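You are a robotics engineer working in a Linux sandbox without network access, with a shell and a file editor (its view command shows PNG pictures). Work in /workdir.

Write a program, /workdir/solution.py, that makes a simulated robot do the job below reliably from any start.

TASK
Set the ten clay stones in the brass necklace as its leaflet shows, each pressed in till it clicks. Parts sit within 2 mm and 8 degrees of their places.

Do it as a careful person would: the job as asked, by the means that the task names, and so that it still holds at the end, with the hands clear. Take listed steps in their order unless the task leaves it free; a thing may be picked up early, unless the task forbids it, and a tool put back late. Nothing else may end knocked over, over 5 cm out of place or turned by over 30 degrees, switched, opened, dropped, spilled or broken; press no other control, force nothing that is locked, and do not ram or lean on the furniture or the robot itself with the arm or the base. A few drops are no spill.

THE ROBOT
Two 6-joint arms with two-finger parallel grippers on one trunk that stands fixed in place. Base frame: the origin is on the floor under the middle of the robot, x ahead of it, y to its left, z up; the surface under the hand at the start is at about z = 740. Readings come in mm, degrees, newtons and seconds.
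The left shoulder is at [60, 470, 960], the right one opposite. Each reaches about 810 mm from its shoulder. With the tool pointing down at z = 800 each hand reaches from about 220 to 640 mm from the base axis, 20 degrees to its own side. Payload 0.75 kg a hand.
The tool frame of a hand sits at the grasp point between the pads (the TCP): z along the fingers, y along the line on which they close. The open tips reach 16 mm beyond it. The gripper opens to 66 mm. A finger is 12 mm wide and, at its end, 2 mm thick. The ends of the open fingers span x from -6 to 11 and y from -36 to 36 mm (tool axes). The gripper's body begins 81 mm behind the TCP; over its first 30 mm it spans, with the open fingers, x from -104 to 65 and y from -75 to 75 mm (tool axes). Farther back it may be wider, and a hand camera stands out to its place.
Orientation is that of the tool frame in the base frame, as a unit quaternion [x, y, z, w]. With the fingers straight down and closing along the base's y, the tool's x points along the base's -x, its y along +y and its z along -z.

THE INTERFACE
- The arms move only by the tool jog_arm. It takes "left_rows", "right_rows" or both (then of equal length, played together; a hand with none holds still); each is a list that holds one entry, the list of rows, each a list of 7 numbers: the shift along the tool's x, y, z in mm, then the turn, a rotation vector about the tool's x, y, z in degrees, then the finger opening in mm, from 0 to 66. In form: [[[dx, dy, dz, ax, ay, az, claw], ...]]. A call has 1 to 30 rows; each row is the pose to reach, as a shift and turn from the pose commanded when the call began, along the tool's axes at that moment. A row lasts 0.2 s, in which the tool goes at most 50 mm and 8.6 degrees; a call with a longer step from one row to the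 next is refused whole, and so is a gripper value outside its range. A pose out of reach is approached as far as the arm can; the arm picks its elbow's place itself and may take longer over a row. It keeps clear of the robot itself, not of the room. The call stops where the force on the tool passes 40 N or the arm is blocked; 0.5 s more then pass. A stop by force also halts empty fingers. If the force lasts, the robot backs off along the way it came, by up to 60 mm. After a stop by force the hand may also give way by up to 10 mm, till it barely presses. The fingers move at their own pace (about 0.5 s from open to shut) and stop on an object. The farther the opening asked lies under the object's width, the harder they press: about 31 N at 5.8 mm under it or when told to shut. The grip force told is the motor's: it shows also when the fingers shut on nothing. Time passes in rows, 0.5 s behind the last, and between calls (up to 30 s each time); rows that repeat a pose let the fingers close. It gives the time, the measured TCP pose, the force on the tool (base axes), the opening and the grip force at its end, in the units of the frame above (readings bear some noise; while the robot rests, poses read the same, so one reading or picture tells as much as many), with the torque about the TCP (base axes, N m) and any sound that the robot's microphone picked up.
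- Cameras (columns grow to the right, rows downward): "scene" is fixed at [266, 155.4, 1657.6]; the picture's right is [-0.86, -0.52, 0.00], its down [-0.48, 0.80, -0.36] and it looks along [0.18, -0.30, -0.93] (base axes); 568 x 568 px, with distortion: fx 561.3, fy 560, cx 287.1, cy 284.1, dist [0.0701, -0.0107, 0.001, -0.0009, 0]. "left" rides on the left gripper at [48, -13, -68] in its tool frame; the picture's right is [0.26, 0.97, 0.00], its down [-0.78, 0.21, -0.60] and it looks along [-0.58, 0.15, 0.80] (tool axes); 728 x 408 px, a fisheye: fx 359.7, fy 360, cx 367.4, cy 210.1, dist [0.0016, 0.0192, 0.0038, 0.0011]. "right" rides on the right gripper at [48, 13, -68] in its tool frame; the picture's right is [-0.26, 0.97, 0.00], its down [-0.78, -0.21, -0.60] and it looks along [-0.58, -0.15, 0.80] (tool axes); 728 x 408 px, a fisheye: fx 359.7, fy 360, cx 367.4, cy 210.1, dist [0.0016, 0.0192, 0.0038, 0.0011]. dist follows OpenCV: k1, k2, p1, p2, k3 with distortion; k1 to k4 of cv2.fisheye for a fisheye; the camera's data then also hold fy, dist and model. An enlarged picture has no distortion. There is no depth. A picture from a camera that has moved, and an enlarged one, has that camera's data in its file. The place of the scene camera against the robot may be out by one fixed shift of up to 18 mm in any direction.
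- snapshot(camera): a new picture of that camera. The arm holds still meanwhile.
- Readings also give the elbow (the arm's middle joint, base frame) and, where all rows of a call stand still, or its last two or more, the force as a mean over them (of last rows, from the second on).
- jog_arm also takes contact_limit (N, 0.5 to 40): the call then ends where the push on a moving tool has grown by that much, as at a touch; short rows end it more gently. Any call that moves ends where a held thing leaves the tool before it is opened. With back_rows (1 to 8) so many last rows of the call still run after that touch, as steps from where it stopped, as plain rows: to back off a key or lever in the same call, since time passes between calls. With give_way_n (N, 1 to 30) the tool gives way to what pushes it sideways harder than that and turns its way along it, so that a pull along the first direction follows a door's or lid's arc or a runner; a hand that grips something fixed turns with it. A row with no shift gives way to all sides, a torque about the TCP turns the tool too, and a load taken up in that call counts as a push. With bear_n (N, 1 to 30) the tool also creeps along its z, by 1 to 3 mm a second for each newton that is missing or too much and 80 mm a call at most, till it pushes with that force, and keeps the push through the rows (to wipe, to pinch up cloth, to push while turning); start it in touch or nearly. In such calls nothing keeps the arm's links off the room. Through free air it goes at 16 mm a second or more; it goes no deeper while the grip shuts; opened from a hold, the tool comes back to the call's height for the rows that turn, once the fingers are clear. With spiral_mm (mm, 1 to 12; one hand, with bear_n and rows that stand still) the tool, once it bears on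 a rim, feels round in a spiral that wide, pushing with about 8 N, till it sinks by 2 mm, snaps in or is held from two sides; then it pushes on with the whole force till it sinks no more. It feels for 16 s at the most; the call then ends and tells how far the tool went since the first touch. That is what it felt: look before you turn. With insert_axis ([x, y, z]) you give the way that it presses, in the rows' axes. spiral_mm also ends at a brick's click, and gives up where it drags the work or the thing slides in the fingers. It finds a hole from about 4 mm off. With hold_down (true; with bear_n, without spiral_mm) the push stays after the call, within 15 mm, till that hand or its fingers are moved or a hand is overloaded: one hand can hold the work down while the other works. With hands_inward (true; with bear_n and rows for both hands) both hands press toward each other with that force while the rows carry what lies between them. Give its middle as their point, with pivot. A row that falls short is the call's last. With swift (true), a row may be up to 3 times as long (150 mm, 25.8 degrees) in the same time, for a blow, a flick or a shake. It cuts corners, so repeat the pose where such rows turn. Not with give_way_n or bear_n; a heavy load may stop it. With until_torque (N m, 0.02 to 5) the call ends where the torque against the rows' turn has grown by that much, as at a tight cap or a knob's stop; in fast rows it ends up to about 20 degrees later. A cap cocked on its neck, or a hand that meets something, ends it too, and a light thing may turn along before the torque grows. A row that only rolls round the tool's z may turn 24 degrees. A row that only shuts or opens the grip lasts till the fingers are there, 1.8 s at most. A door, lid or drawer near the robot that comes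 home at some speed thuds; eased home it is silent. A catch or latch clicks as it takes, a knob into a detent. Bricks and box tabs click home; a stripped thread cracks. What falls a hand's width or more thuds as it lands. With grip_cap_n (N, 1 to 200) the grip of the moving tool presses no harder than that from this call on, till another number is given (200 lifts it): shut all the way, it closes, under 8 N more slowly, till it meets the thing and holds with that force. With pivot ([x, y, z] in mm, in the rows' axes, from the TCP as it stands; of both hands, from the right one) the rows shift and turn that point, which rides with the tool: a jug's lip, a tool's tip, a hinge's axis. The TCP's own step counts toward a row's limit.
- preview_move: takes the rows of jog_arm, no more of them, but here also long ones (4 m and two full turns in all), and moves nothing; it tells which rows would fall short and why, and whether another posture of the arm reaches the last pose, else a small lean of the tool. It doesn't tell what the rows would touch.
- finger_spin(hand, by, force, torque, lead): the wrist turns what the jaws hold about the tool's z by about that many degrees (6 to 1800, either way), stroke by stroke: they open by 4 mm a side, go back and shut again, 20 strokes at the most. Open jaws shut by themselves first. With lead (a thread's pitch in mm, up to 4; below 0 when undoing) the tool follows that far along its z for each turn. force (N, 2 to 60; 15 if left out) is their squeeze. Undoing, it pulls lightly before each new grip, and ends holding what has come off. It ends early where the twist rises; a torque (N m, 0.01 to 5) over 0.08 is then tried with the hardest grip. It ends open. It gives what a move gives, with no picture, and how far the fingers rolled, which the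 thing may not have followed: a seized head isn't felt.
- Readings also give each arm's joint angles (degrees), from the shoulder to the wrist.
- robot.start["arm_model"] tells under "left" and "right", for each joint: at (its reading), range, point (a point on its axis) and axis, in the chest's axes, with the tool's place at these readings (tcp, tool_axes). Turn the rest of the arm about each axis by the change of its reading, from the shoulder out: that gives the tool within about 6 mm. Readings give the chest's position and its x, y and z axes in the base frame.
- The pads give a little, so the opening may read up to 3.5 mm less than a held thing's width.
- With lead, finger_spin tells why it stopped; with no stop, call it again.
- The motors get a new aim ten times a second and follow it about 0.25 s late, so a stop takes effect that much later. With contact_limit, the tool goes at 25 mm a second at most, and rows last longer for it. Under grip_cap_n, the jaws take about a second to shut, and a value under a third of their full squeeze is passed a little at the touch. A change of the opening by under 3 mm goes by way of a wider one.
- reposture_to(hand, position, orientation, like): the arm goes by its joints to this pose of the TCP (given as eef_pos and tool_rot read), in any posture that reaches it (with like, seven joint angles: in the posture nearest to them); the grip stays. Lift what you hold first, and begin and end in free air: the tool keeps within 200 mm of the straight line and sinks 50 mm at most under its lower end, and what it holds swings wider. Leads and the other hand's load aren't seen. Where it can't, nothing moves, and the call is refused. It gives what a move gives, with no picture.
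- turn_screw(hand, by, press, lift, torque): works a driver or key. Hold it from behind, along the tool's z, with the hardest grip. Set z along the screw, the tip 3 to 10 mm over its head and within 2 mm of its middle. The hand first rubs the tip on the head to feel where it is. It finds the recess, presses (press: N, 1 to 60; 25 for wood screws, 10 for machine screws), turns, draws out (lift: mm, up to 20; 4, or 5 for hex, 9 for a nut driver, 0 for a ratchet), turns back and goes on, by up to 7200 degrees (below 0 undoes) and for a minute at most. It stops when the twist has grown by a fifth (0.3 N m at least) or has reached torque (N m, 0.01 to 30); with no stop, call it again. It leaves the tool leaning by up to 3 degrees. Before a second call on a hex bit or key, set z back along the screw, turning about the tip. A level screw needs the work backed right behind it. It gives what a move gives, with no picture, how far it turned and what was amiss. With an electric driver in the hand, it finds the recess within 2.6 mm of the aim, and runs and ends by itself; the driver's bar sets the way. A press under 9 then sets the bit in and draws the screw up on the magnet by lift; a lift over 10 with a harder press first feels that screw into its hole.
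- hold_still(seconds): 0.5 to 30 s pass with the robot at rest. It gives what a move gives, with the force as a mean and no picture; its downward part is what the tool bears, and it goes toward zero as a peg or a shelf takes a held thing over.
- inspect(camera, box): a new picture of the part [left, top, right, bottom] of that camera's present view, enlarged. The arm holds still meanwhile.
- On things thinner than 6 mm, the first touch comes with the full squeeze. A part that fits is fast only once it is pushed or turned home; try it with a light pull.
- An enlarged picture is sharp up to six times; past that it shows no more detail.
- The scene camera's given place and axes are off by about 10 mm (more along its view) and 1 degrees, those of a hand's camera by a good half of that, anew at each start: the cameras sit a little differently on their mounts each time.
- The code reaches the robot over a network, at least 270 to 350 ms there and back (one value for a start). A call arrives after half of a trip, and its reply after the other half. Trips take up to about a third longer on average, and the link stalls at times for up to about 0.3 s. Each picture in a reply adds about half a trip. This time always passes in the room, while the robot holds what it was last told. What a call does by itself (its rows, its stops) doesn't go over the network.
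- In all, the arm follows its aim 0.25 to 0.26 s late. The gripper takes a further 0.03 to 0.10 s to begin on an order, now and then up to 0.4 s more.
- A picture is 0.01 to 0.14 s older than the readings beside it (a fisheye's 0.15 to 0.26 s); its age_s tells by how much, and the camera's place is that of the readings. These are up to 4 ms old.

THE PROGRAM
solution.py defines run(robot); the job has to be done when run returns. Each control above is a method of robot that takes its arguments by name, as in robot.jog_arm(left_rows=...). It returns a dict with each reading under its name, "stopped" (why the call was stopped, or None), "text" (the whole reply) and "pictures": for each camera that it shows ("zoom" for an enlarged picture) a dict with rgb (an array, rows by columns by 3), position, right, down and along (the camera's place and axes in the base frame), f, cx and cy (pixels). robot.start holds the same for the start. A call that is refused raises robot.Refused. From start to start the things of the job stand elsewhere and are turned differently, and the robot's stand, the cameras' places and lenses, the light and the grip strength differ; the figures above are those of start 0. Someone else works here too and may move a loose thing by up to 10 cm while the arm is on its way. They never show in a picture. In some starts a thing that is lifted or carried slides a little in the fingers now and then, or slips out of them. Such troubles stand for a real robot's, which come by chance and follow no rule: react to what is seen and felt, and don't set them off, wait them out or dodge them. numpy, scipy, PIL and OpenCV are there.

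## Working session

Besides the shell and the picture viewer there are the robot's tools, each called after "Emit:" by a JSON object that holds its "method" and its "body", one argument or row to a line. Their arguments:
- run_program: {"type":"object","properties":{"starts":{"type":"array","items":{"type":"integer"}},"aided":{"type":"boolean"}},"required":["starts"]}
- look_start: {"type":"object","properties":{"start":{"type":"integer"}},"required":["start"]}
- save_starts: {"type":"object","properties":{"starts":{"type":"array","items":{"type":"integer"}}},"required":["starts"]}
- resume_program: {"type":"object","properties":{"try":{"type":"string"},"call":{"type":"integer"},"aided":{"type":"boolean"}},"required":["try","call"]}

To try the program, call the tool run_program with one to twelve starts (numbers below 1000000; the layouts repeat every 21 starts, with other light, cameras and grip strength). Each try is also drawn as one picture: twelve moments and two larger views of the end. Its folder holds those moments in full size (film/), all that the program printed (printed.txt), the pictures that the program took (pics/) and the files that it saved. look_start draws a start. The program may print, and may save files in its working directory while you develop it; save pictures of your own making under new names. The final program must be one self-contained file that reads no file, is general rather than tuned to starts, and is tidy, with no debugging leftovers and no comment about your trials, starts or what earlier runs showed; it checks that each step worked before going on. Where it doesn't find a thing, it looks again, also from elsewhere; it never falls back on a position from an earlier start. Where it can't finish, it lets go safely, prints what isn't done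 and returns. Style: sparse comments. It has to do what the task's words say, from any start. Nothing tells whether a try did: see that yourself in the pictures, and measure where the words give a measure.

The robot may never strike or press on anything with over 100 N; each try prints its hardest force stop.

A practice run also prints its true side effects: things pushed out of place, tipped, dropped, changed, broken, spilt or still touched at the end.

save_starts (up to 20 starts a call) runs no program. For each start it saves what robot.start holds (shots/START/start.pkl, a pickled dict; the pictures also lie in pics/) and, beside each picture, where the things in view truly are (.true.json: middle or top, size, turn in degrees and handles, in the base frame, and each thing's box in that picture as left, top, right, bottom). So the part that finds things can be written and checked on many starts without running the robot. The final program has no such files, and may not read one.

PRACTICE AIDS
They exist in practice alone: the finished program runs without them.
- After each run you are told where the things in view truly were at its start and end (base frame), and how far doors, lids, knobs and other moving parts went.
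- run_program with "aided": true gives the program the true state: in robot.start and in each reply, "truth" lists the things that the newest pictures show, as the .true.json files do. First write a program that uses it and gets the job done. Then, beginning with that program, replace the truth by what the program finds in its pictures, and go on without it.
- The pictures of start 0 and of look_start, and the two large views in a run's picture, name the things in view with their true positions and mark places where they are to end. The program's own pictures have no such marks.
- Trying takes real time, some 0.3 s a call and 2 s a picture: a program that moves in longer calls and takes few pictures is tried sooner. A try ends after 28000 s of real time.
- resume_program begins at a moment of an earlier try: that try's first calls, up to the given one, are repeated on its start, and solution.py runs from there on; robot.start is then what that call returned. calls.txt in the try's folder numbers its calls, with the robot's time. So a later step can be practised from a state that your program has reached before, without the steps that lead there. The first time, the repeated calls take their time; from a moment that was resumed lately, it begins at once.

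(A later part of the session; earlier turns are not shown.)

Emit:
{"method": "run_program", "body": {
  "starts": [315,316,317,319,322,324,326,327,328,329,330,334]
}}

```text
start 315: the program ran to its end; ended at 458 s after 294 calls; force stops 0; side effects: none; picture: runs/038_start315/film.png
truly, at the start (base frame, mm): large daisy stone middle [587.0, -229.0, 745.0], turned 96.0 degrees; small daisy stone middle [587.0, 185.0, 745.0], turned -99.0 degrees; small daisy stone middle [424.0, -257.0, 745.0], turned -103.0 degrees; square pink stone middle [475.0, 174.0, 745.0], turned -114.0 degrees; square pink stone middle [454.0, 124.0, 745.0], turned -145.0 degrees; oval teal stone middle [564.0, 118.0, 745.0], turned -68.0 degrees; oval teal stone middle [626.0, -277.0, 745.0], turned 24.0 degrees; round yellow stone middle [647.0, 111.0, 745.0], turned 113.0 degrees; round yellow stone middle [382.0, -246.0, 745.0], turned -62.0 degrees; purple teardrop stone middle [525.0, -246.0, 745.0], turned -21.0 degrees; brass necklace middle [544.0, -40.0, 753.0], turned -90.0 degrees; setting pad middle [545.0, -40.0, 745.0], turned -90.0 degrees
truly, at the end (base frame, mm): large daisy stone middle [500.0, -40.0, 757.0], turned 137.0 degrees; small daisy stone middle [513.0, -4.0, 757.0], turned -89.0 degrees; small daisy stone middle [514.0, -75.0, 757.0], turned 127.0 degrees; square pink stone middle [534.0, 22.0, 757.0], turned -179.0 degrees; square pink stone middle [536.0, -100.0, 757.0], turned 180.0 degrees; oval teal stone middle [563.0, 33.0, 757.0], turned -90.0 degrees; oval teal stone middle [565.0, -111.0, 757.0], turned 91.0 degrees; round yellow stone middle [589.0, 35.0, 757.0], turned 124.0 degrees; round yellow stone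 middle [592.0, -111.0, 757.0], turned 20.0 degrees; purple teardrop stone middle [459.0, -41.0, 757.0], turned -90.0 degrees; brass piston middle [485.0, 305.0, 748.0], turned -90.0 degrees; extruder nozzle middle [515.0, 360.0, 749.0], turned -90.0 degrees; extruder stand middle [575.0, 485.0, 765.0], turned -90.0 degrees; die disc middle [575.0, 300.0, 757.0], turned -90.0 degrees; die rest middle [575.0, 300.0, 747.0], turned -90.0 degrees; extruder barrel middle [645.0, 355.0, 783.0], turned -90.0 degrees
All ten stones are set.

start 316: the program ran to its end; ended at 454 s after 296 calls; force stops 0; side effects: none; picture: runs/038_start316/film.png
truly, at the start (base frame, mm): large daisy stone middle [362.0, -195.0, 745.0], turned 20.0 degrees; small daisy stone middle [535.0, 226.0, 745.0], turned -152.0 degrees; small daisy stone middle [309.0, -326.0, 745.0], turned 62.0 degrees; square pink stone middle [243.0, 15.0, 745.0], turned -124.0 degrees; square pink stone middle [308.0, -212.0, 745.0], turned -99.0 degrees; oval teal stone middle [498.0, 117.0, 745.0], turned -30.0 degrees; oval teal stone middle [512.0, -187.0, 745.0], turned 52.0 degrees; round yellow stone middle [385.0, 225.0, 745.0], turned -81.0 degrees; round yellow stone middle [484.0, -240.0, 745.0], turned -11.0 degrees; purple teardrop stone middle [321.0, -258.0, 745.0], turned -179.0 degrees; brass necklace middle [394.0, -40.0, 753.0], turned -90.0 degrees; setting pad middle [395.0, -40.0, 745.0], turned -90.0 degrees; necklace leaflet middle [702.0, -56.0, 873.0], turned -103.0 degrees; die disc middle [425.0, 300.0, 757.0], turned -90.0 degrees; brass piston middle [335.0, 305.0, 748.0], turned -90.0 degrees; die rest middle [425.0, 300.0, 747.0], turned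 -90.0 degrees
truly, at the end (base frame, mm): large daisy stone middle [351.0, -39.0, 757.0], turned 47.0 degrees; small daisy stone middle [363.0, -3.0, 757.0], turned -88.0 degrees; small daisy stone middle [365.0, -74.0, 757.0], turned 128.0 degrees; square pink stone middle [384.0, 23.0, 757.0], turned -178.0 degrees; square pink stone middle [387.0, -99.0, 757.0], turned -89.0 degrees; oval teal stone middle [413.0, 35.0, 757.0], turned 89.0 degrees; oval teal stone middle [417.0, -109.0, 757.0], turned -89.0 degrees; round yellow stone middle [440.0, 37.0, 757.0], turned 164.0 degrees; round yellow stone middle [444.0, -110.0, 757.0], turned -36.0 degrees; purple teardrop stone middle [310.0, -40.0, 757.0], turned -89.0 degrees; extruder nozzle middle [365.0, 360.0, 749.0], turned -90.0 degrees; brass piston middle [335.0, 305.0, 748.0], turned -90.0 degrees; extruder stand middle [425.0, 485.0, 765.0], turned -90.0 degrees; die disc middle [425.0, 300.0, 757.0], turned -90.0 degrees; die rest middle [425.0, 300.0, 747.0], turned -90.0 degrees; extruder barrel middle [495.0, 355.0, 783.0], turned -90.0 degrees
All ten stones are set.

start 317: the program ran to its end; ended at 486 s after 303 calls; force stops 0; side effects: none; picture: runs/038_start317/film.png
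truly, at the start (base frame, mm): large daisy stone middle [292.0, -241.0, 745.0], turned 2.0 degrees; small daisy stone middle [547.0, 143.0, 745.0], turned -67.0 degrees; small daisy stone middle [287.0, 18.0, 745.0], turned 41.0 degrees; square pink stone middle [625.0, -73.0, 745.0], turned -65.0 degrees; square pink stone middle [468.0, -267.0, 745.0], turned -178.0 degrees; oval teal stone middle [281.0, -28.0, 745.0], turned 166.0 degrees; oval teal stone middle [613.0, -194.0, 745.0], turned -43.0 degrees; round yellow stone middle [500.0, 235.0, 745.0], turned -138.0 degrees; round yellow stone middle [388.0, -264.0, 745.0], turned -32.0 degrees; purple teardrop stone middle [427.0, 212.0, 745.0], turned -3.0 degrees; brass necklace middle [444.0, -40.0, 753.0], turned -90.0 degrees; setting pad middle [445.0, -40.0, 745.0], turned -90.0 degrees; brass piston middle [385.0, 305.0, 748.0], turned -90.0 degrees; die disc middle [475.0, 300.0, 757.0], turned -90.0 degrees; die rest middle [475.0, 300.0, 747.0], turned -90.0 degrees; extruder nozzle middle [415.0, 360.0, 749.0], turned -90.0 degrees
truly, at the end (base frame, mm): large daisy stone middle [401.0, -40.0, 757.0], turned 45.0 degrees; small daisy stone middle [413.0, -4.0, 757.0], turned -87.0 degrees; small daisy stone middle [414.0, -76.0, 757.0], turned 55.0 degrees; square pink stone middle [435.0, 21.0, 757.0], turned -90.0 degrees; square pink stone middle [436.0, -101.0, 757.0], turned -90.0 degrees; oval teal stone middle [464.0, 33.0, 757.0], turned -89.0 degrees; oval teal stone middle [465.0, -111.0, 757.0], turned -88.0 degrees; round yellow stone middle [491.0, 34.0, 757.0], turned 168.0 degrees; round yellow stone middle [492.0, -112.0, 757.0], turned -76.0 degrees; purple teardrop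 stone middle [360.0, -40.0, 757.0], turned -89.0 degrees; extruder nozzle middle [415.0, 360.0, 749.0], turned -90.0 degrees; brass piston middle [385.0, 305.0, 748.0], turned -90.0 degrees; extruder stand middle [475.0, 485.0, 765.0], turned -90.0 degrees; die disc middle [475.0, 300.0, 757.0], turned -90.0 degrees; die rest middle [475.0, 300.0, 747.0], turned -90.0 degrees; extruder barrel middle [545.0, 355.0, 783.0], turned -90.0 degrees
All ten stones are set.

start 319: the program ran to its end; ended at 530 s after 326 calls; force stops 0; side effects: none; picture: runs/038_start319/film.png
truly, at the start (base frame, mm): large daisy stone middle [483.0, -299.0, 745.0], turned -4.0 degrees; small daisy stone middle [536.0, 183.0, 745.0], turned 90.0 degrees; small daisy stone middle [457.0, -213.0, 745.0], turned -56.0 degrees; square pink stone middle [377.0, 122.0, 745.0], turned 161.0 degrees; square pink stone middle [373.0, -249.0, 745.0], turned 128.0 degrees; oval teal stone middle [428.0, 123.0, 745.0], turned 104.0 degrees; oval teal stone middle [341.0, -194.0, 745.0], turned 179.0 degrees; round yellow stone middle [488.0, 227.0, 745.0], turned -136.0 degrees; round yellow stone middle [535.0, -202.0, 745.0], turned -65.0 degrees; purple teardrop stone middle [614.0, 170.0, 745.0], turned -54.0 degrees; brass necklace middle [494.0, -40.0, 753.0], turned -90.0 degrees; setting pad middle [495.0, -40.0, 745.0], turned -90.0 degrees; brass piston middle [435.0, 305.0, 748.0], turned -90.0 degrees; die disc middle [525.0, 300.0, 757.0], turned -90.0 degrees; die rest middle [525.0, 300.0, 747.0], turned -90.0 degrees; extruder nozzle middle [465.0, 360.0, 749.0], turned -90.0 degrees
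truly, at the end (base frame, mm): large daisy stone middle [446.0, -41.0, 757.0], turned 135.0 degrees; small daisy stone middle [460.0, -6.0, 757.0], turned 55.0 degrees; small daisy stone middle [460.0, -77.0, 757.0], turned -18.0 degrees; square pink stone middle [481.0, 20.0, 757.0], turned -90.0 degrees; square pink stone middle [481.0, -102.0, 757.0], turned -180.0 degrees; oval teal stone middle [510.0, 31.0, 757.0], turned -92.0 degrees; oval teal stone middle [510.0, -113.0, 757.0], turned -92.0 degrees; round yellow stone middle [537.0, 32.0, 757.0], turned 162.0 degrees; round yellow stone middle [537.0, -114.0, 757.0], turned -74.0 degrees; purple teardrop stone middle [406.0, -41.0, 757.0], turned -90.0 degrees; extruder nozzle middle [465.0, 360.0, 749.0], turned -90.0 degrees; brass piston middle [435.0, 305.0, 748.0], turned -90.0 degrees; extruder stand middle [525.0, 485.0, 765.0], turned -90.0 degrees; die disc middle [525.0, 300.0, 757.0], turned -90.0 degrees; die rest middle [525.0, 300.0, 747.0], turned -90.0 degrees; extruder barrel middle [595.0, 355.0, 783.0], turned -90.0 degrees
Trying again: the large daisy stone is not where it was.
Trying again: the teal oval stone lies askew on its setting.
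All ten stones are set.

start 322: the program ran to its end; ended at 623 s after 389 calls; force stops 0; side effects: none; picture: runs/038_start322/film.png
truly, at the start (base frame, mm): large daisy stone middle [369.0, -204.0, 745.0], turned 102.0 degrees; small daisy stone middle [379.0, 220.0, 745.0], turned 35.0 degrees; small daisy stone middle [398.0, -318.0, 745.0], turned -120.0 degrees; square pink stone middle [368.0, 131.0, 745.0], turned 60.0 degrees; square pink stone middle [447.0, 164.0, 745.0], turned 95.0 degrees; oval teal stone middle [459.0, 223.0, 745.0], turned -167.0 degrees; oval teal stone middle [510.0, 142.0, 745.0], turned -22.0 degrees; round yellow stone middle [654.0, -92.0, 745.0], turned -51.0 degrees; round yellow stone middle [345.0, -148.0, 745.0], turned 180.0 degrees; purple teardrop stone middle [615.0, 162.0, 745.0], turned 81.0 degrees; brass necklace middle [494.0, -40.0, 753.0], turned -90.0 degrees; setting pad middle [495.0, -40.0, 745.0], turned -90.0 degrees; brass piston middle [435.0, 305.0, 748.0], turned -90.0 degrees; die disc middle [525.0, 300.0, 757.0], turned -90.0 degrees; die rest middle [525.0, 300.0, 747.0], turned -90.0 degrees; extruder nozzle middle [465.0, 360.0, 749.0], turned -90.0 degrees
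truly, at the end (base frame, mm): large daisy stone middle [451.0, -40.0, 757.0], turned -1.0 degrees; small daisy stone middle [465.0, -5.0, 757.0], turned -159.0 degrees; small daisy stone middle [464.0, -76.0, 757.0], turned -162.0 degrees; square pink stone middle [485.0, -102.0, 757.0], turned 89.0 degrees; square pink stone middle [487.0, 20.0, 757.0], turned -179.0 degrees; oval teal stone middle [514.0, -113.0, 757.0], turned 90.0 degrees; oval teal stone middle [516.0, 30.0, 757.0], turned 87.0 degrees; round yellow stone middle [543.0, 31.0, 757.0], turned -50.0 degrees; round yellow stone middle [541.0, -115.0, 757.0], turned -126.0 degrees; purple teardrop stone middle [411.0, -40.0, 757.0], turned -90.0 degrees; extruder nozzle middle [465.0, 360.0, 749.0], turned -90.0 degrees; brass piston middle [435.0, 305.0, 748.0], turned -90.0 degrees; extruder stand middle [525.0, 485.0, 765.0], turned -90.0 degrees; die disc middle [525.0, 300.0, 757.0], turned -90.0 degrees; die rest middle [525.0, 300.0, 747.0], turned -90.0 degrees; extruder barrel middle [595.0, 355.0, 783.0], turned -90.0 degrees
Trying again: the large daisy stone is not where it was.
Trying again: the teal oval stone did not enter its setting.
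All ten stones are set.

start 324: the program ran to its end; ended at 439 s after 288 calls; force stops 0; side effects: none; picture: runs/038_start324/film.png
truly, at the start (base frame, mm): large daisy stone middle [453.0, -193.0, 745.0], turned -169.0 degrees; small daisy stone middle [401.0, 194.0, 745.0], turned 42.0 degrees; small daisy stone middle [309.0, -255.0, 745.0], turned 50.0 degrees; square pink stone middle [317.0, 117.0, 745.0], turned 91.0 degrees; square pink stone middle [612.0, -282.0, 745.0], turned -176.0 degrees; oval teal stone middle [478.0, 225.0, 745.0], turned -63.0 degrees; oval teal stone middle [543.0, -188.0, 745.0], turned 12.0 degrees; round yellow stone middle [512.0, 182.0, 745.0], turned -15.0 degrees; round yellow stone middle [503.0, -253.0, 745.0], turned -165.0 degrees; purple teardrop stone middle [460.0, 154.0, 745.0], turned 65.0 degrees; brass necklace middle [444.0, -40.0, 753.0], turned -90.0 degrees; setting pad middle [445.0, -40.0, 745.0], turned -90.0 degrees; brass piston middle [385.0, 305.0, 748.0], turned -90.0 degrees; die disc middle [475.0, 300.0, 757.0], turned -90.0 degrees; die rest middle [475.0, 300.0, 747.0], turned -90.0 degrees
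truly, at the end (base frame, mm): large daisy stone middle [400.0, -40.0, 757.0], turned -135.0 degrees; small daisy stone middle [413.0, -4.0, 757.0], turned 54.0 degrees; small daisy stone middle [413.0, -75.0, 757.0], turned 54.0 degrees; square pink stone middle [434.0, 21.0, 757.0], turned 0.0 degrees; square pink stone middle [435.0, -100.0, 757.0], turned -180.0 degrees; oval teal stone middle [463.0, 33.0, 757.0], turned -90.0 degrees; oval teal stone middle [464.0, -111.0, 757.0], turned -90.0 degrees; round yellow stone middle [490.0, 34.0, 757.0], turned 23.0 degrees; round yellow stone middle [491.0, -112.0, 757.0], turned -164.0 degrees; purple teardrop stone middle [359.0, -40.0, 757.0], turned -90.0 degrees; extruder nozzle middle [415.0, 360.0, 749.0], turned -90.0 degrees; brass piston middle [385.0, 305.0, 748.0], turned -90.0 degrees; extruder stand middle [475.0, 485.0, 765.0], turned -90.0 degrees; die disc middle [475.0, 300.0, 757.0], turned -90.0 degrees; die rest middle [475.0, 300.0, 747.0], turned -90.0 degrees; extruder barrel middle [545.0, 355.0, 783.0], turned -90.0 degrees
All ten stones are set.

start 326: the program ran to its end; ended at 500 s after 315 calls; force stops 0; side effects: none; picture: runs/038_start326/film.png
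truly, at the start (base frame, mm): large daisy stone middle [522.0, -243.0, 745.0], turned 162.0 degrees; small daisy stone middle [561.0, 75.0, 745.0], turned 88.0 degrees; small daisy stone middle [371.0, -303.0, 745.0], turned -72.0 degrees; square pink stone middle [406.0, 62.0, 745.0], turned 97.0 degrees; square pink stone middle [340.0, -259.0, 745.0], turned -178.0 degrees; oval teal stone middle [496.0, 148.0, 745.0], turned 155.0 degrees; oval teal stone middle [388.0, -253.0, 745.0], turned 153.0 degrees; round yellow stone middle [400.0, 217.0, 745.0], turned -158.0 degrees; round yellow stone middle [278.0, -60.0, 745.0], turned 107.0 degrees; purple teardrop stone middle [544.0, 126.0, 745.0], turned 179.0 degrees; brass necklace middle [444.0, -90.0, 753.0], turned -90.0 degrees; setting pad middle [445.0, -90.0, 745.0], turned -90.0 degrees; brass piston middle [385.0, 255.0, 748.0], turned -90.0 degrees; die disc middle [475.0, 250.0, 757.0], turned -90.0 degrees; die rest middle [475.0, 250.0, 747.0], turned -90.0 degrees; extruder nozzle middle [415.0, 310.0, 749.0], turned -90.0 degrees
truly, at the end (base frame, mm): large daisy stone middle [400.0, -90.0, 757.0], turned -178.0 degrees; small daisy stone middle [413.0, -54.0, 757.0], turned 55.0 degrees; small daisy stone middle [414.0, -125.0, 757.0], turned -17.0 degrees; square pink stone middle [434.0, -28.0, 757.0], turned -89.0 degrees; square pink stone middle [435.0, -150.0, 757.0], turned -179.0 degrees; oval teal stone middle [463.0, -17.0, 757.0], turned 88.0 degrees; oval teal stone middle [465.0, -161.0, 757.0], turned 91.0 degrees; round yellow stone middle [490.0, -15.0, 757.0], turned 130.0 degrees; round yellow stone middle [492.0, -162.0, 757.0], turned 71.0 degrees; purple teardrop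 stone middle [359.0, -90.0, 757.0], turned -90.0 degrees; extruder nozzle middle [415.0, 310.0, 749.0], turned -90.0 degrees; extruder stand middle [475.0, 435.0, 765.0], turned -90.0 degrees; brass piston middle [385.0, 255.0, 748.0], turned -90.0 degrees; die disc middle [475.0, 250.0, 757.0], turned -90.0 degrees; die rest middle [475.0, 250.0, 747.0], turned -90.0 degrees; extruder barrel middle [545.0, 305.0, 783.0], turned -90.0 degrees
Trying again: the pink square stone is not where it was.
All ten stones are set.

start 327: the program ran to its end; ended at 449 s after 300 calls; force stops 0; side effects: none; picture: runs/038_start327/film.png
truly, at the start (base frame, mm): large daisy stone middle [283.0, -315.0, 745.0], turned 58.0 degrees; small daisy stone middle [314.0, 237.0, 745.0], turned 130.0 degrees; small daisy stone middle [335.0, 171.0, 745.0], turned 177.0 degrees; square pink stone middle [303.0, 114.0, 745.0], turned -117.0 degrees; square pink stone middle [329.0, -206.0, 745.0], turned 52.0 degrees; oval teal stone middle [393.0, 106.0, 745.0], turned -85.0 degrees; oval teal stone middle [444.0, -212.0, 745.0], turned -110.0 degrees; round yellow stone middle [486.0, 201.0, 745.0], turned -117.0 degrees; round yellow stone middle [531.0, -295.0, 745.0], turned 172.0 degrees; purple teardrop stone middle [541.0, 141.0, 745.0], turned 96.0 degrees; brass necklace middle [394.0, -40.0, 753.0], turned -90.0 degrees; setting pad middle [395.0, -40.0, 745.0], turned -90.0 degrees; die disc middle [425.0, 300.0, 757.0], turned -90.0 degrees; brass piston middle [335.0, 305.0, 748.0], turned -90.0 degrees; die rest middle [425.0, 300.0, 747.0], turned -90.0 degrees; extruder nozzle middle [365.0, 360.0, 749.0], turned -90.0 degrees
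truly, at the end (base frame, mm): large daisy stone middle [351.0, -39.0, 757.0], turned 91.0 degrees; small daisy stone middle [364.0, -75.0, 757.0], turned -90.0 degrees; small daisy stone middle [364.0, -4.0, 757.0], turned 126.0 degrees; square pink stone middle [386.0, 22.0, 757.0], turned -180.0 degrees; square pink stone middle [385.0, -100.0, 757.0], turned 90.0 degrees; oval teal stone middle [415.0, 32.0, 757.0], turned -91.0 degrees; oval teal stone middle [414.0, -111.0, 757.0], turned -90.0 degrees; round yellow stone middle [442.0, 34.0, 757.0], turned -95.0 degrees; round yellow stone middle [441.0, -113.0, 757.0], turned 64.0 degrees; purple teardrop stone middle [310.0, -39.0, 757.0], turned -90.0 degrees; extruder nozzle middle [365.0, 360.0, 749.0], turned -90.0 degrees; brass piston middle [335.0, 305.0, 748.0], turned -90.0 degrees; extruder stand middle [425.0, 485.0, 765.0], turned -90.0 degrees; die disc middle [425.0, 300.0, 757.0], turned -90.0 degrees; die rest middle [425.0, 300.0, 747.0], turned -90.0 degrees; extruder barrel middle [495.0, 355.0, 783.0], turned -90.0 degrees
All ten stones are set.

start 328: the program ran to its end; ended at 512 s after 314 calls; force stops 0; side effects: none; picture: runs/038_start328/film.png
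truly, at the start (base frame, mm): large daisy stone middle [325.0, -167.0, 745.0], turned -138.0 degrees; small daisy stone middle [599.0, 116.0, 745.0], turned -7.0 degrees; small daisy stone middle [322.0, -101.0, 745.0], turned 98.0 degrees; square pink stone middle [433.0, 169.0, 745.0], turned -80.0 degrees; square pink stone middle [448.0, -216.0, 745.0], turned 105.0 degrees; oval teal stone middle [539.0, 150.0, 745.0], turned -132.0 degrees; oval teal stone middle [357.0, -265.0, 745.0], turned -152.0 degrees; round yellow stone middle [499.0, 220.0, 745.0], turned 125.0 degrees; round yellow stone middle [324.0, -47.0, 745.0], turned 61.0 degrees; purple teardrop stone middle [630.0, 231.0, 745.0], turned -172.0 degrees; brass necklace middle [494.0, -40.0, 753.0], turned -90.0 degrees; setting pad middle [495.0, -40.0, 745.0], turned -90.0 degrees; brass piston middle [435.0, 305.0, 748.0], turned -90.0 degrees; die disc middle [525.0, 300.0, 757.0], turned -90.0 degrees; die rest middle [525.0, 300.0, 747.0], turned -90.0 degrees; extruder nozzle middle [465.0, 360.0, 749.0], turned -90.0 degrees
truly, at the end (base frame, mm): large daisy stone middle [450.0, -43.0, 757.0], turned -39.0 degrees; small daisy stone middle [462.0, -7.0, 757.0], turned -16.0 degrees; small daisy stone middle [464.0, -78.0, 757.0], turned 127.0 degrees; square pink stone middle [483.0, 19.0, 757.0], turned 92.0 degrees; square pink stone middle [486.0, -103.0, 757.0], turned 91.0 degrees; oval teal stone middle [512.0, 31.0, 757.0], turned -88.0 degrees; oval teal stone middle [515.0, -113.0, 757.0], turned -91.0 degrees; round yellow stone middle [539.0, 32.0, 757.0], turned 63.0 degrees; round yellow stone middle [542.0, -114.0, 757.0], turned 80.0 degrees; purple teardrop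 stone middle [409.0, -44.0, 757.0], turned -89.0 degrees; extruder nozzle middle [465.0, 360.0, 749.0], turned -90.0 degrees; brass piston middle [435.0, 305.0, 748.0], turned -90.0 degrees; extruder stand middle [525.0, 485.0, 765.0], turned -90.0 degrees; die disc middle [525.0, 300.0, 757.0], turned -90.0 degrees; die rest middle [525.0, 300.0, 747.0], turned -90.0 degrees; extruder barrel middle [595.0, 355.0, 783.0], turned -90.0 degrees
Trying again: the small daisy stone is not where it was.
All ten stones are set.

start 329: the program ran to its end; ended at 531 s after 304 calls; force stops 0; side effects: none; picture: runs/038_start329/film.png
truly, at the start (base frame, mm): large daisy stone middle [545.0, 127.0, 745.0], turned -27.0 degrees; small daisy stone middle [434.0, 105.0, 745.0], turned -92.0 degrees; small daisy stone middle [614.0, -251.0, 745.0], turned 12.0 degrees; square pink stone middle [514.0, 259.0, 745.0], turned 78.0 degrees; square pink stone middle [636.0, 125.0, 745.0], turned -2.0 degrees; oval teal stone middle [481.0, 161.0, 745.0], turned 143.0 degrees; oval teal stone middle [539.0, -291.0, 745.0], turned -17.0 degrees; round yellow stone middle [638.0, 205.0, 745.0], turned 40.0 degrees; round yellow stone middle [410.0, -238.0, 745.0], turned -48.0 degrees; purple teardrop stone middle [538.0, 213.0, 745.0], turned -116.0 degrees; brass necklace middle [544.0, -40.0, 753.0], turned -90.0 degrees; setting pad middle [545.0, -40.0, 745.0], turned -90.0 degrees; brass piston middle [485.0, 305.0, 748.0], turned -90.0 degrees; die disc middle [575.0, 300.0, 757.0], turned -90.0 degrees; die rest middle [575.0, 300.0, 747.0], turned -90.0 degrees; extruder nozzle middle [515.0, 360.0, 749.0], turned -90.0 degrees
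truly, at the end (base frame, mm): large daisy stone middle [501.0, -40.0, 757.0], turned -92.0 degrees; small daisy stone middle [514.0, -4.0, 757.0], turned -162.0 degrees; small daisy stone middle [513.0, -76.0, 757.0], turned 53.0 degrees; square pink stone middle [534.0, -101.0, 757.0], turned -91.0 degrees; square pink stone middle [536.0, 21.0, 757.0], turned -1.0 degrees; oval teal stone middle [565.0, 31.0, 757.0], turned -92.0 degrees; oval teal stone middle [563.0, -113.0, 757.0], turned -91.0 degrees; round yellow stone middle [592.0, 32.0, 757.0], turned -14.0 degrees; round yellow stone middle [590.0, -114.0, 757.0], turned -126.0 degrees; purple teardrop stone middle [460.0, -39.0, 757.0], turned -91.0 degrees; brass piston middle [485.0, 305.0, 748.0], turned -90.0 degrees; extruder nozzle middle [515.0, 360.0, 749.0], turned -90.0 degrees; extruder stand middle [575.0, 485.0, 765.0], turned -90.0 degrees; die disc middle [575.0, 300.0, 757.0], turned -90.0 degrees; die rest middle [575.0, 300.0, 747.0], turned -90.0 degrees; extruder barrel middle [645.0, 355.0, 783.0], turned -90.0 degrees
All ten stones are set.

start 330: the program ran to its end; ended at 440 s after 288 calls; force stops 0; side effects: none; picture: runs/038_start330/film.png
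truly, at the start (base frame, mm): large daisy stone middle [507.0, -306.0, 745.0], turned -62.0 degrees; small daisy stone middle [368.0, 158.0, 745.0], turned 93.0 degrees; small daisy stone middle [256.0, -250.0, 745.0], turned -8.0 degrees; square pink stone middle [208.0, -75.0, 745.0], turned 170.0 degrees; square pink stone middle [363.0, -252.0, 745.0], turned -44.0 degrees; oval teal stone middle [483.0, 238.0, 745.0], turned 103.0 degrees; oval teal stone middle [321.0, -213.0, 745.0], turned -79.0 degrees; round yellow stone middle [389.0, 104.0, 745.0], turned -7.0 degrees; round yellow stone middle [465.0, -196.0, 745.0], turned 19.0 degrees; purple teardrop stone middle [470.0, 136.0, 745.0], turned 161.0 degrees; brass necklace middle [394.0, -40.0, 753.0], turned -90.0 degrees; setting pad middle [395.0, -40.0, 745.0], turned -90.0 degrees; necklace leaflet middle [664.0, -4.0, 873.0], turned -100.0 degrees; die disc middle [425.0, 300.0, 757.0], turned -90.0 degrees; brass piston middle [335.0, 305.0, 748.0], turned -90.0 degrees; die rest middle [425.0, 300.0, 747.0], turned -90.0 degrees
truly, at the end (base frame, mm): large daisy stone middle [351.0, -40.0, 757.0], turned -134.0 degrees; small daisy stone middle [363.0, -4.0, 757.0], turned 55.0 degrees; small daisy stone middle [365.0, -75.0, 757.0], turned 55.0 degrees; square pink stone middle [384.0, 21.0, 757.0], turned 91.0 degrees; square pink stone middle [387.0, -100.0, 757.0], turned 1.0 degrees; oval teal stone middle [413.0, 33.0, 757.0], turned 90.0 degrees; oval teal stone middle [416.0, -111.0, 757.0], turned -89.0 degrees; round yellow stone middle [440.0, 35.0, 757.0], turned 20.0 degrees; round yellow stone middle [443.0, -112.0, 757.0], turned 11.0 degrees; purple teardrop stone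 middle [310.0, -41.0, 757.0], turned -89.0 degrees; extruder nozzle middle [365.0, 360.0, 749.0], turned -90.0 degrees; brass piston middle [335.0, 305.0, 748.0], turned -90.0 degrees; extruder stand middle [425.0, 485.0, 765.0], turned -90.0 degrees; die disc middle [425.0, 300.0, 757.0], turned -90.0 degrees; die rest middle [425.0, 300.0, 747.0], turned -90.0 degrees; extruder barrel middle [495.0, 355.0, 783.0], turned -90.0 degrees
All ten stones are set.

start 334: the program ran to its end; ended at 428 s after 284 calls; force stops 0; side effects: none; picture: runs/038_start334/film.png
truly, at the start (base frame, mm): large daisy stone middle [410.0, -344.0, 745.0], turned 24.0 degrees; small daisy stone middle [298.0, 261.0, 745.0], turned -120.0 degrees; small daisy stone middle [469.0, -325.0, 745.0], turned -80.0 degrees; square pink stone middle [454.0, 118.0, 745.0], turned 177.0 degrees; square pink stone middle [229.0, -148.0, 745.0], turned 119.0 degrees; oval teal stone middle [226.0, -33.0, 745.0], turned -175.0 degrees; oval teal stone middle [322.0, -232.0, 745.0], turned 131.0 degrees; round yellow stone middle [271.0, 159.0, 745.0], turned 131.0 degrees; round yellow stone middle [491.0, -222.0, 745.0], turned -65.0 degrees; purple teardrop stone middle [377.0, 171.0, 745.0], turned -49.0 degrees; brass necklace middle [394.0, -40.0, 753.0], turned -90.0 degrees; setting pad middle [395.0, -40.0, 745.0], turned -90.0 degrees; die disc middle [425.0, 300.0, 757.0], turned -90.0 degrees; brass piston middle [335.0, 305.0, 748.0], turned -90.0 degrees; necklace leaflet middle [707.0, -81.0, 873.0], turned -102.0 degrees; die rest middle [425.0, 300.0, 747.0], turned -90.0 degrees
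truly, at the end (base frame, mm): large daisy stone middle [352.0, -39.0, 757.0], turned 46.0 degrees; small daisy stone middle [364.0, -4.0, 757.0], turned 127.0 degrees; small daisy stone middle [365.0, -75.0, 757.0], turned -18.0 degrees; square pink stone middle [386.0, 22.0, 757.0], turned 91.0 degrees; square pink stone middle [387.0, -100.0, 757.0], turned -180.0 degrees; oval teal stone middle [415.0, 33.0, 757.0], turned 89.0 degrees; oval teal stone middle [416.0, -111.0, 757.0], turned 90.0 degrees; round yellow stone middle [442.0, 34.0, 757.0], turned 32.0 degrees; round yellow stone middle [443.0, -112.0, 757.0], turned -99.0 degrees; purple teardrop stone middle [311.0, -40.0, 757.0], turned -90.0 degrees; extruder nozzle middle [365.0, 360.0, 749.0], turned -90.0 degrees; brass piston middle [335.0, 305.0, 748.0], turned -90.0 degrees; extruder stand middle [425.0, 485.0, 765.0], turned -90.0 degrees; die disc middle [425.0, 300.0, 757.0], turned -90.0 degrees; die rest middle [425.0, 300.0, 747.0], turned -90.0 degrees; extruder barrel middle [495.0, 355.0, 783.0], turned -90.0 degrees
All ten stones are set.
```

```bash
cd /workdir && md5sum solution.py dev/final_candidate2.py && wc -l solution.py && python3 -m py_compile solution.py && echo compiled && grep -nE "open\(|pickle|imwrite|\.save\(|truth|np\.load|np\.save" solution.py; ls -d tries/* 2>/dev/null | tail -3; ls
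```

```text
99974e19ca54f4db71afa8b85d3ee9d0  solution.py
99974e19ca54f4db71afa8b85d3ee9d0  dev/final_candidate2.py
1557 solution.py
compiled
__pycache__
build.sh
dev
mont.py
parts
parts_v0
parts_v1
parts_v2
parts_v3
pics
runs
shots
solution.py
start0
v
```

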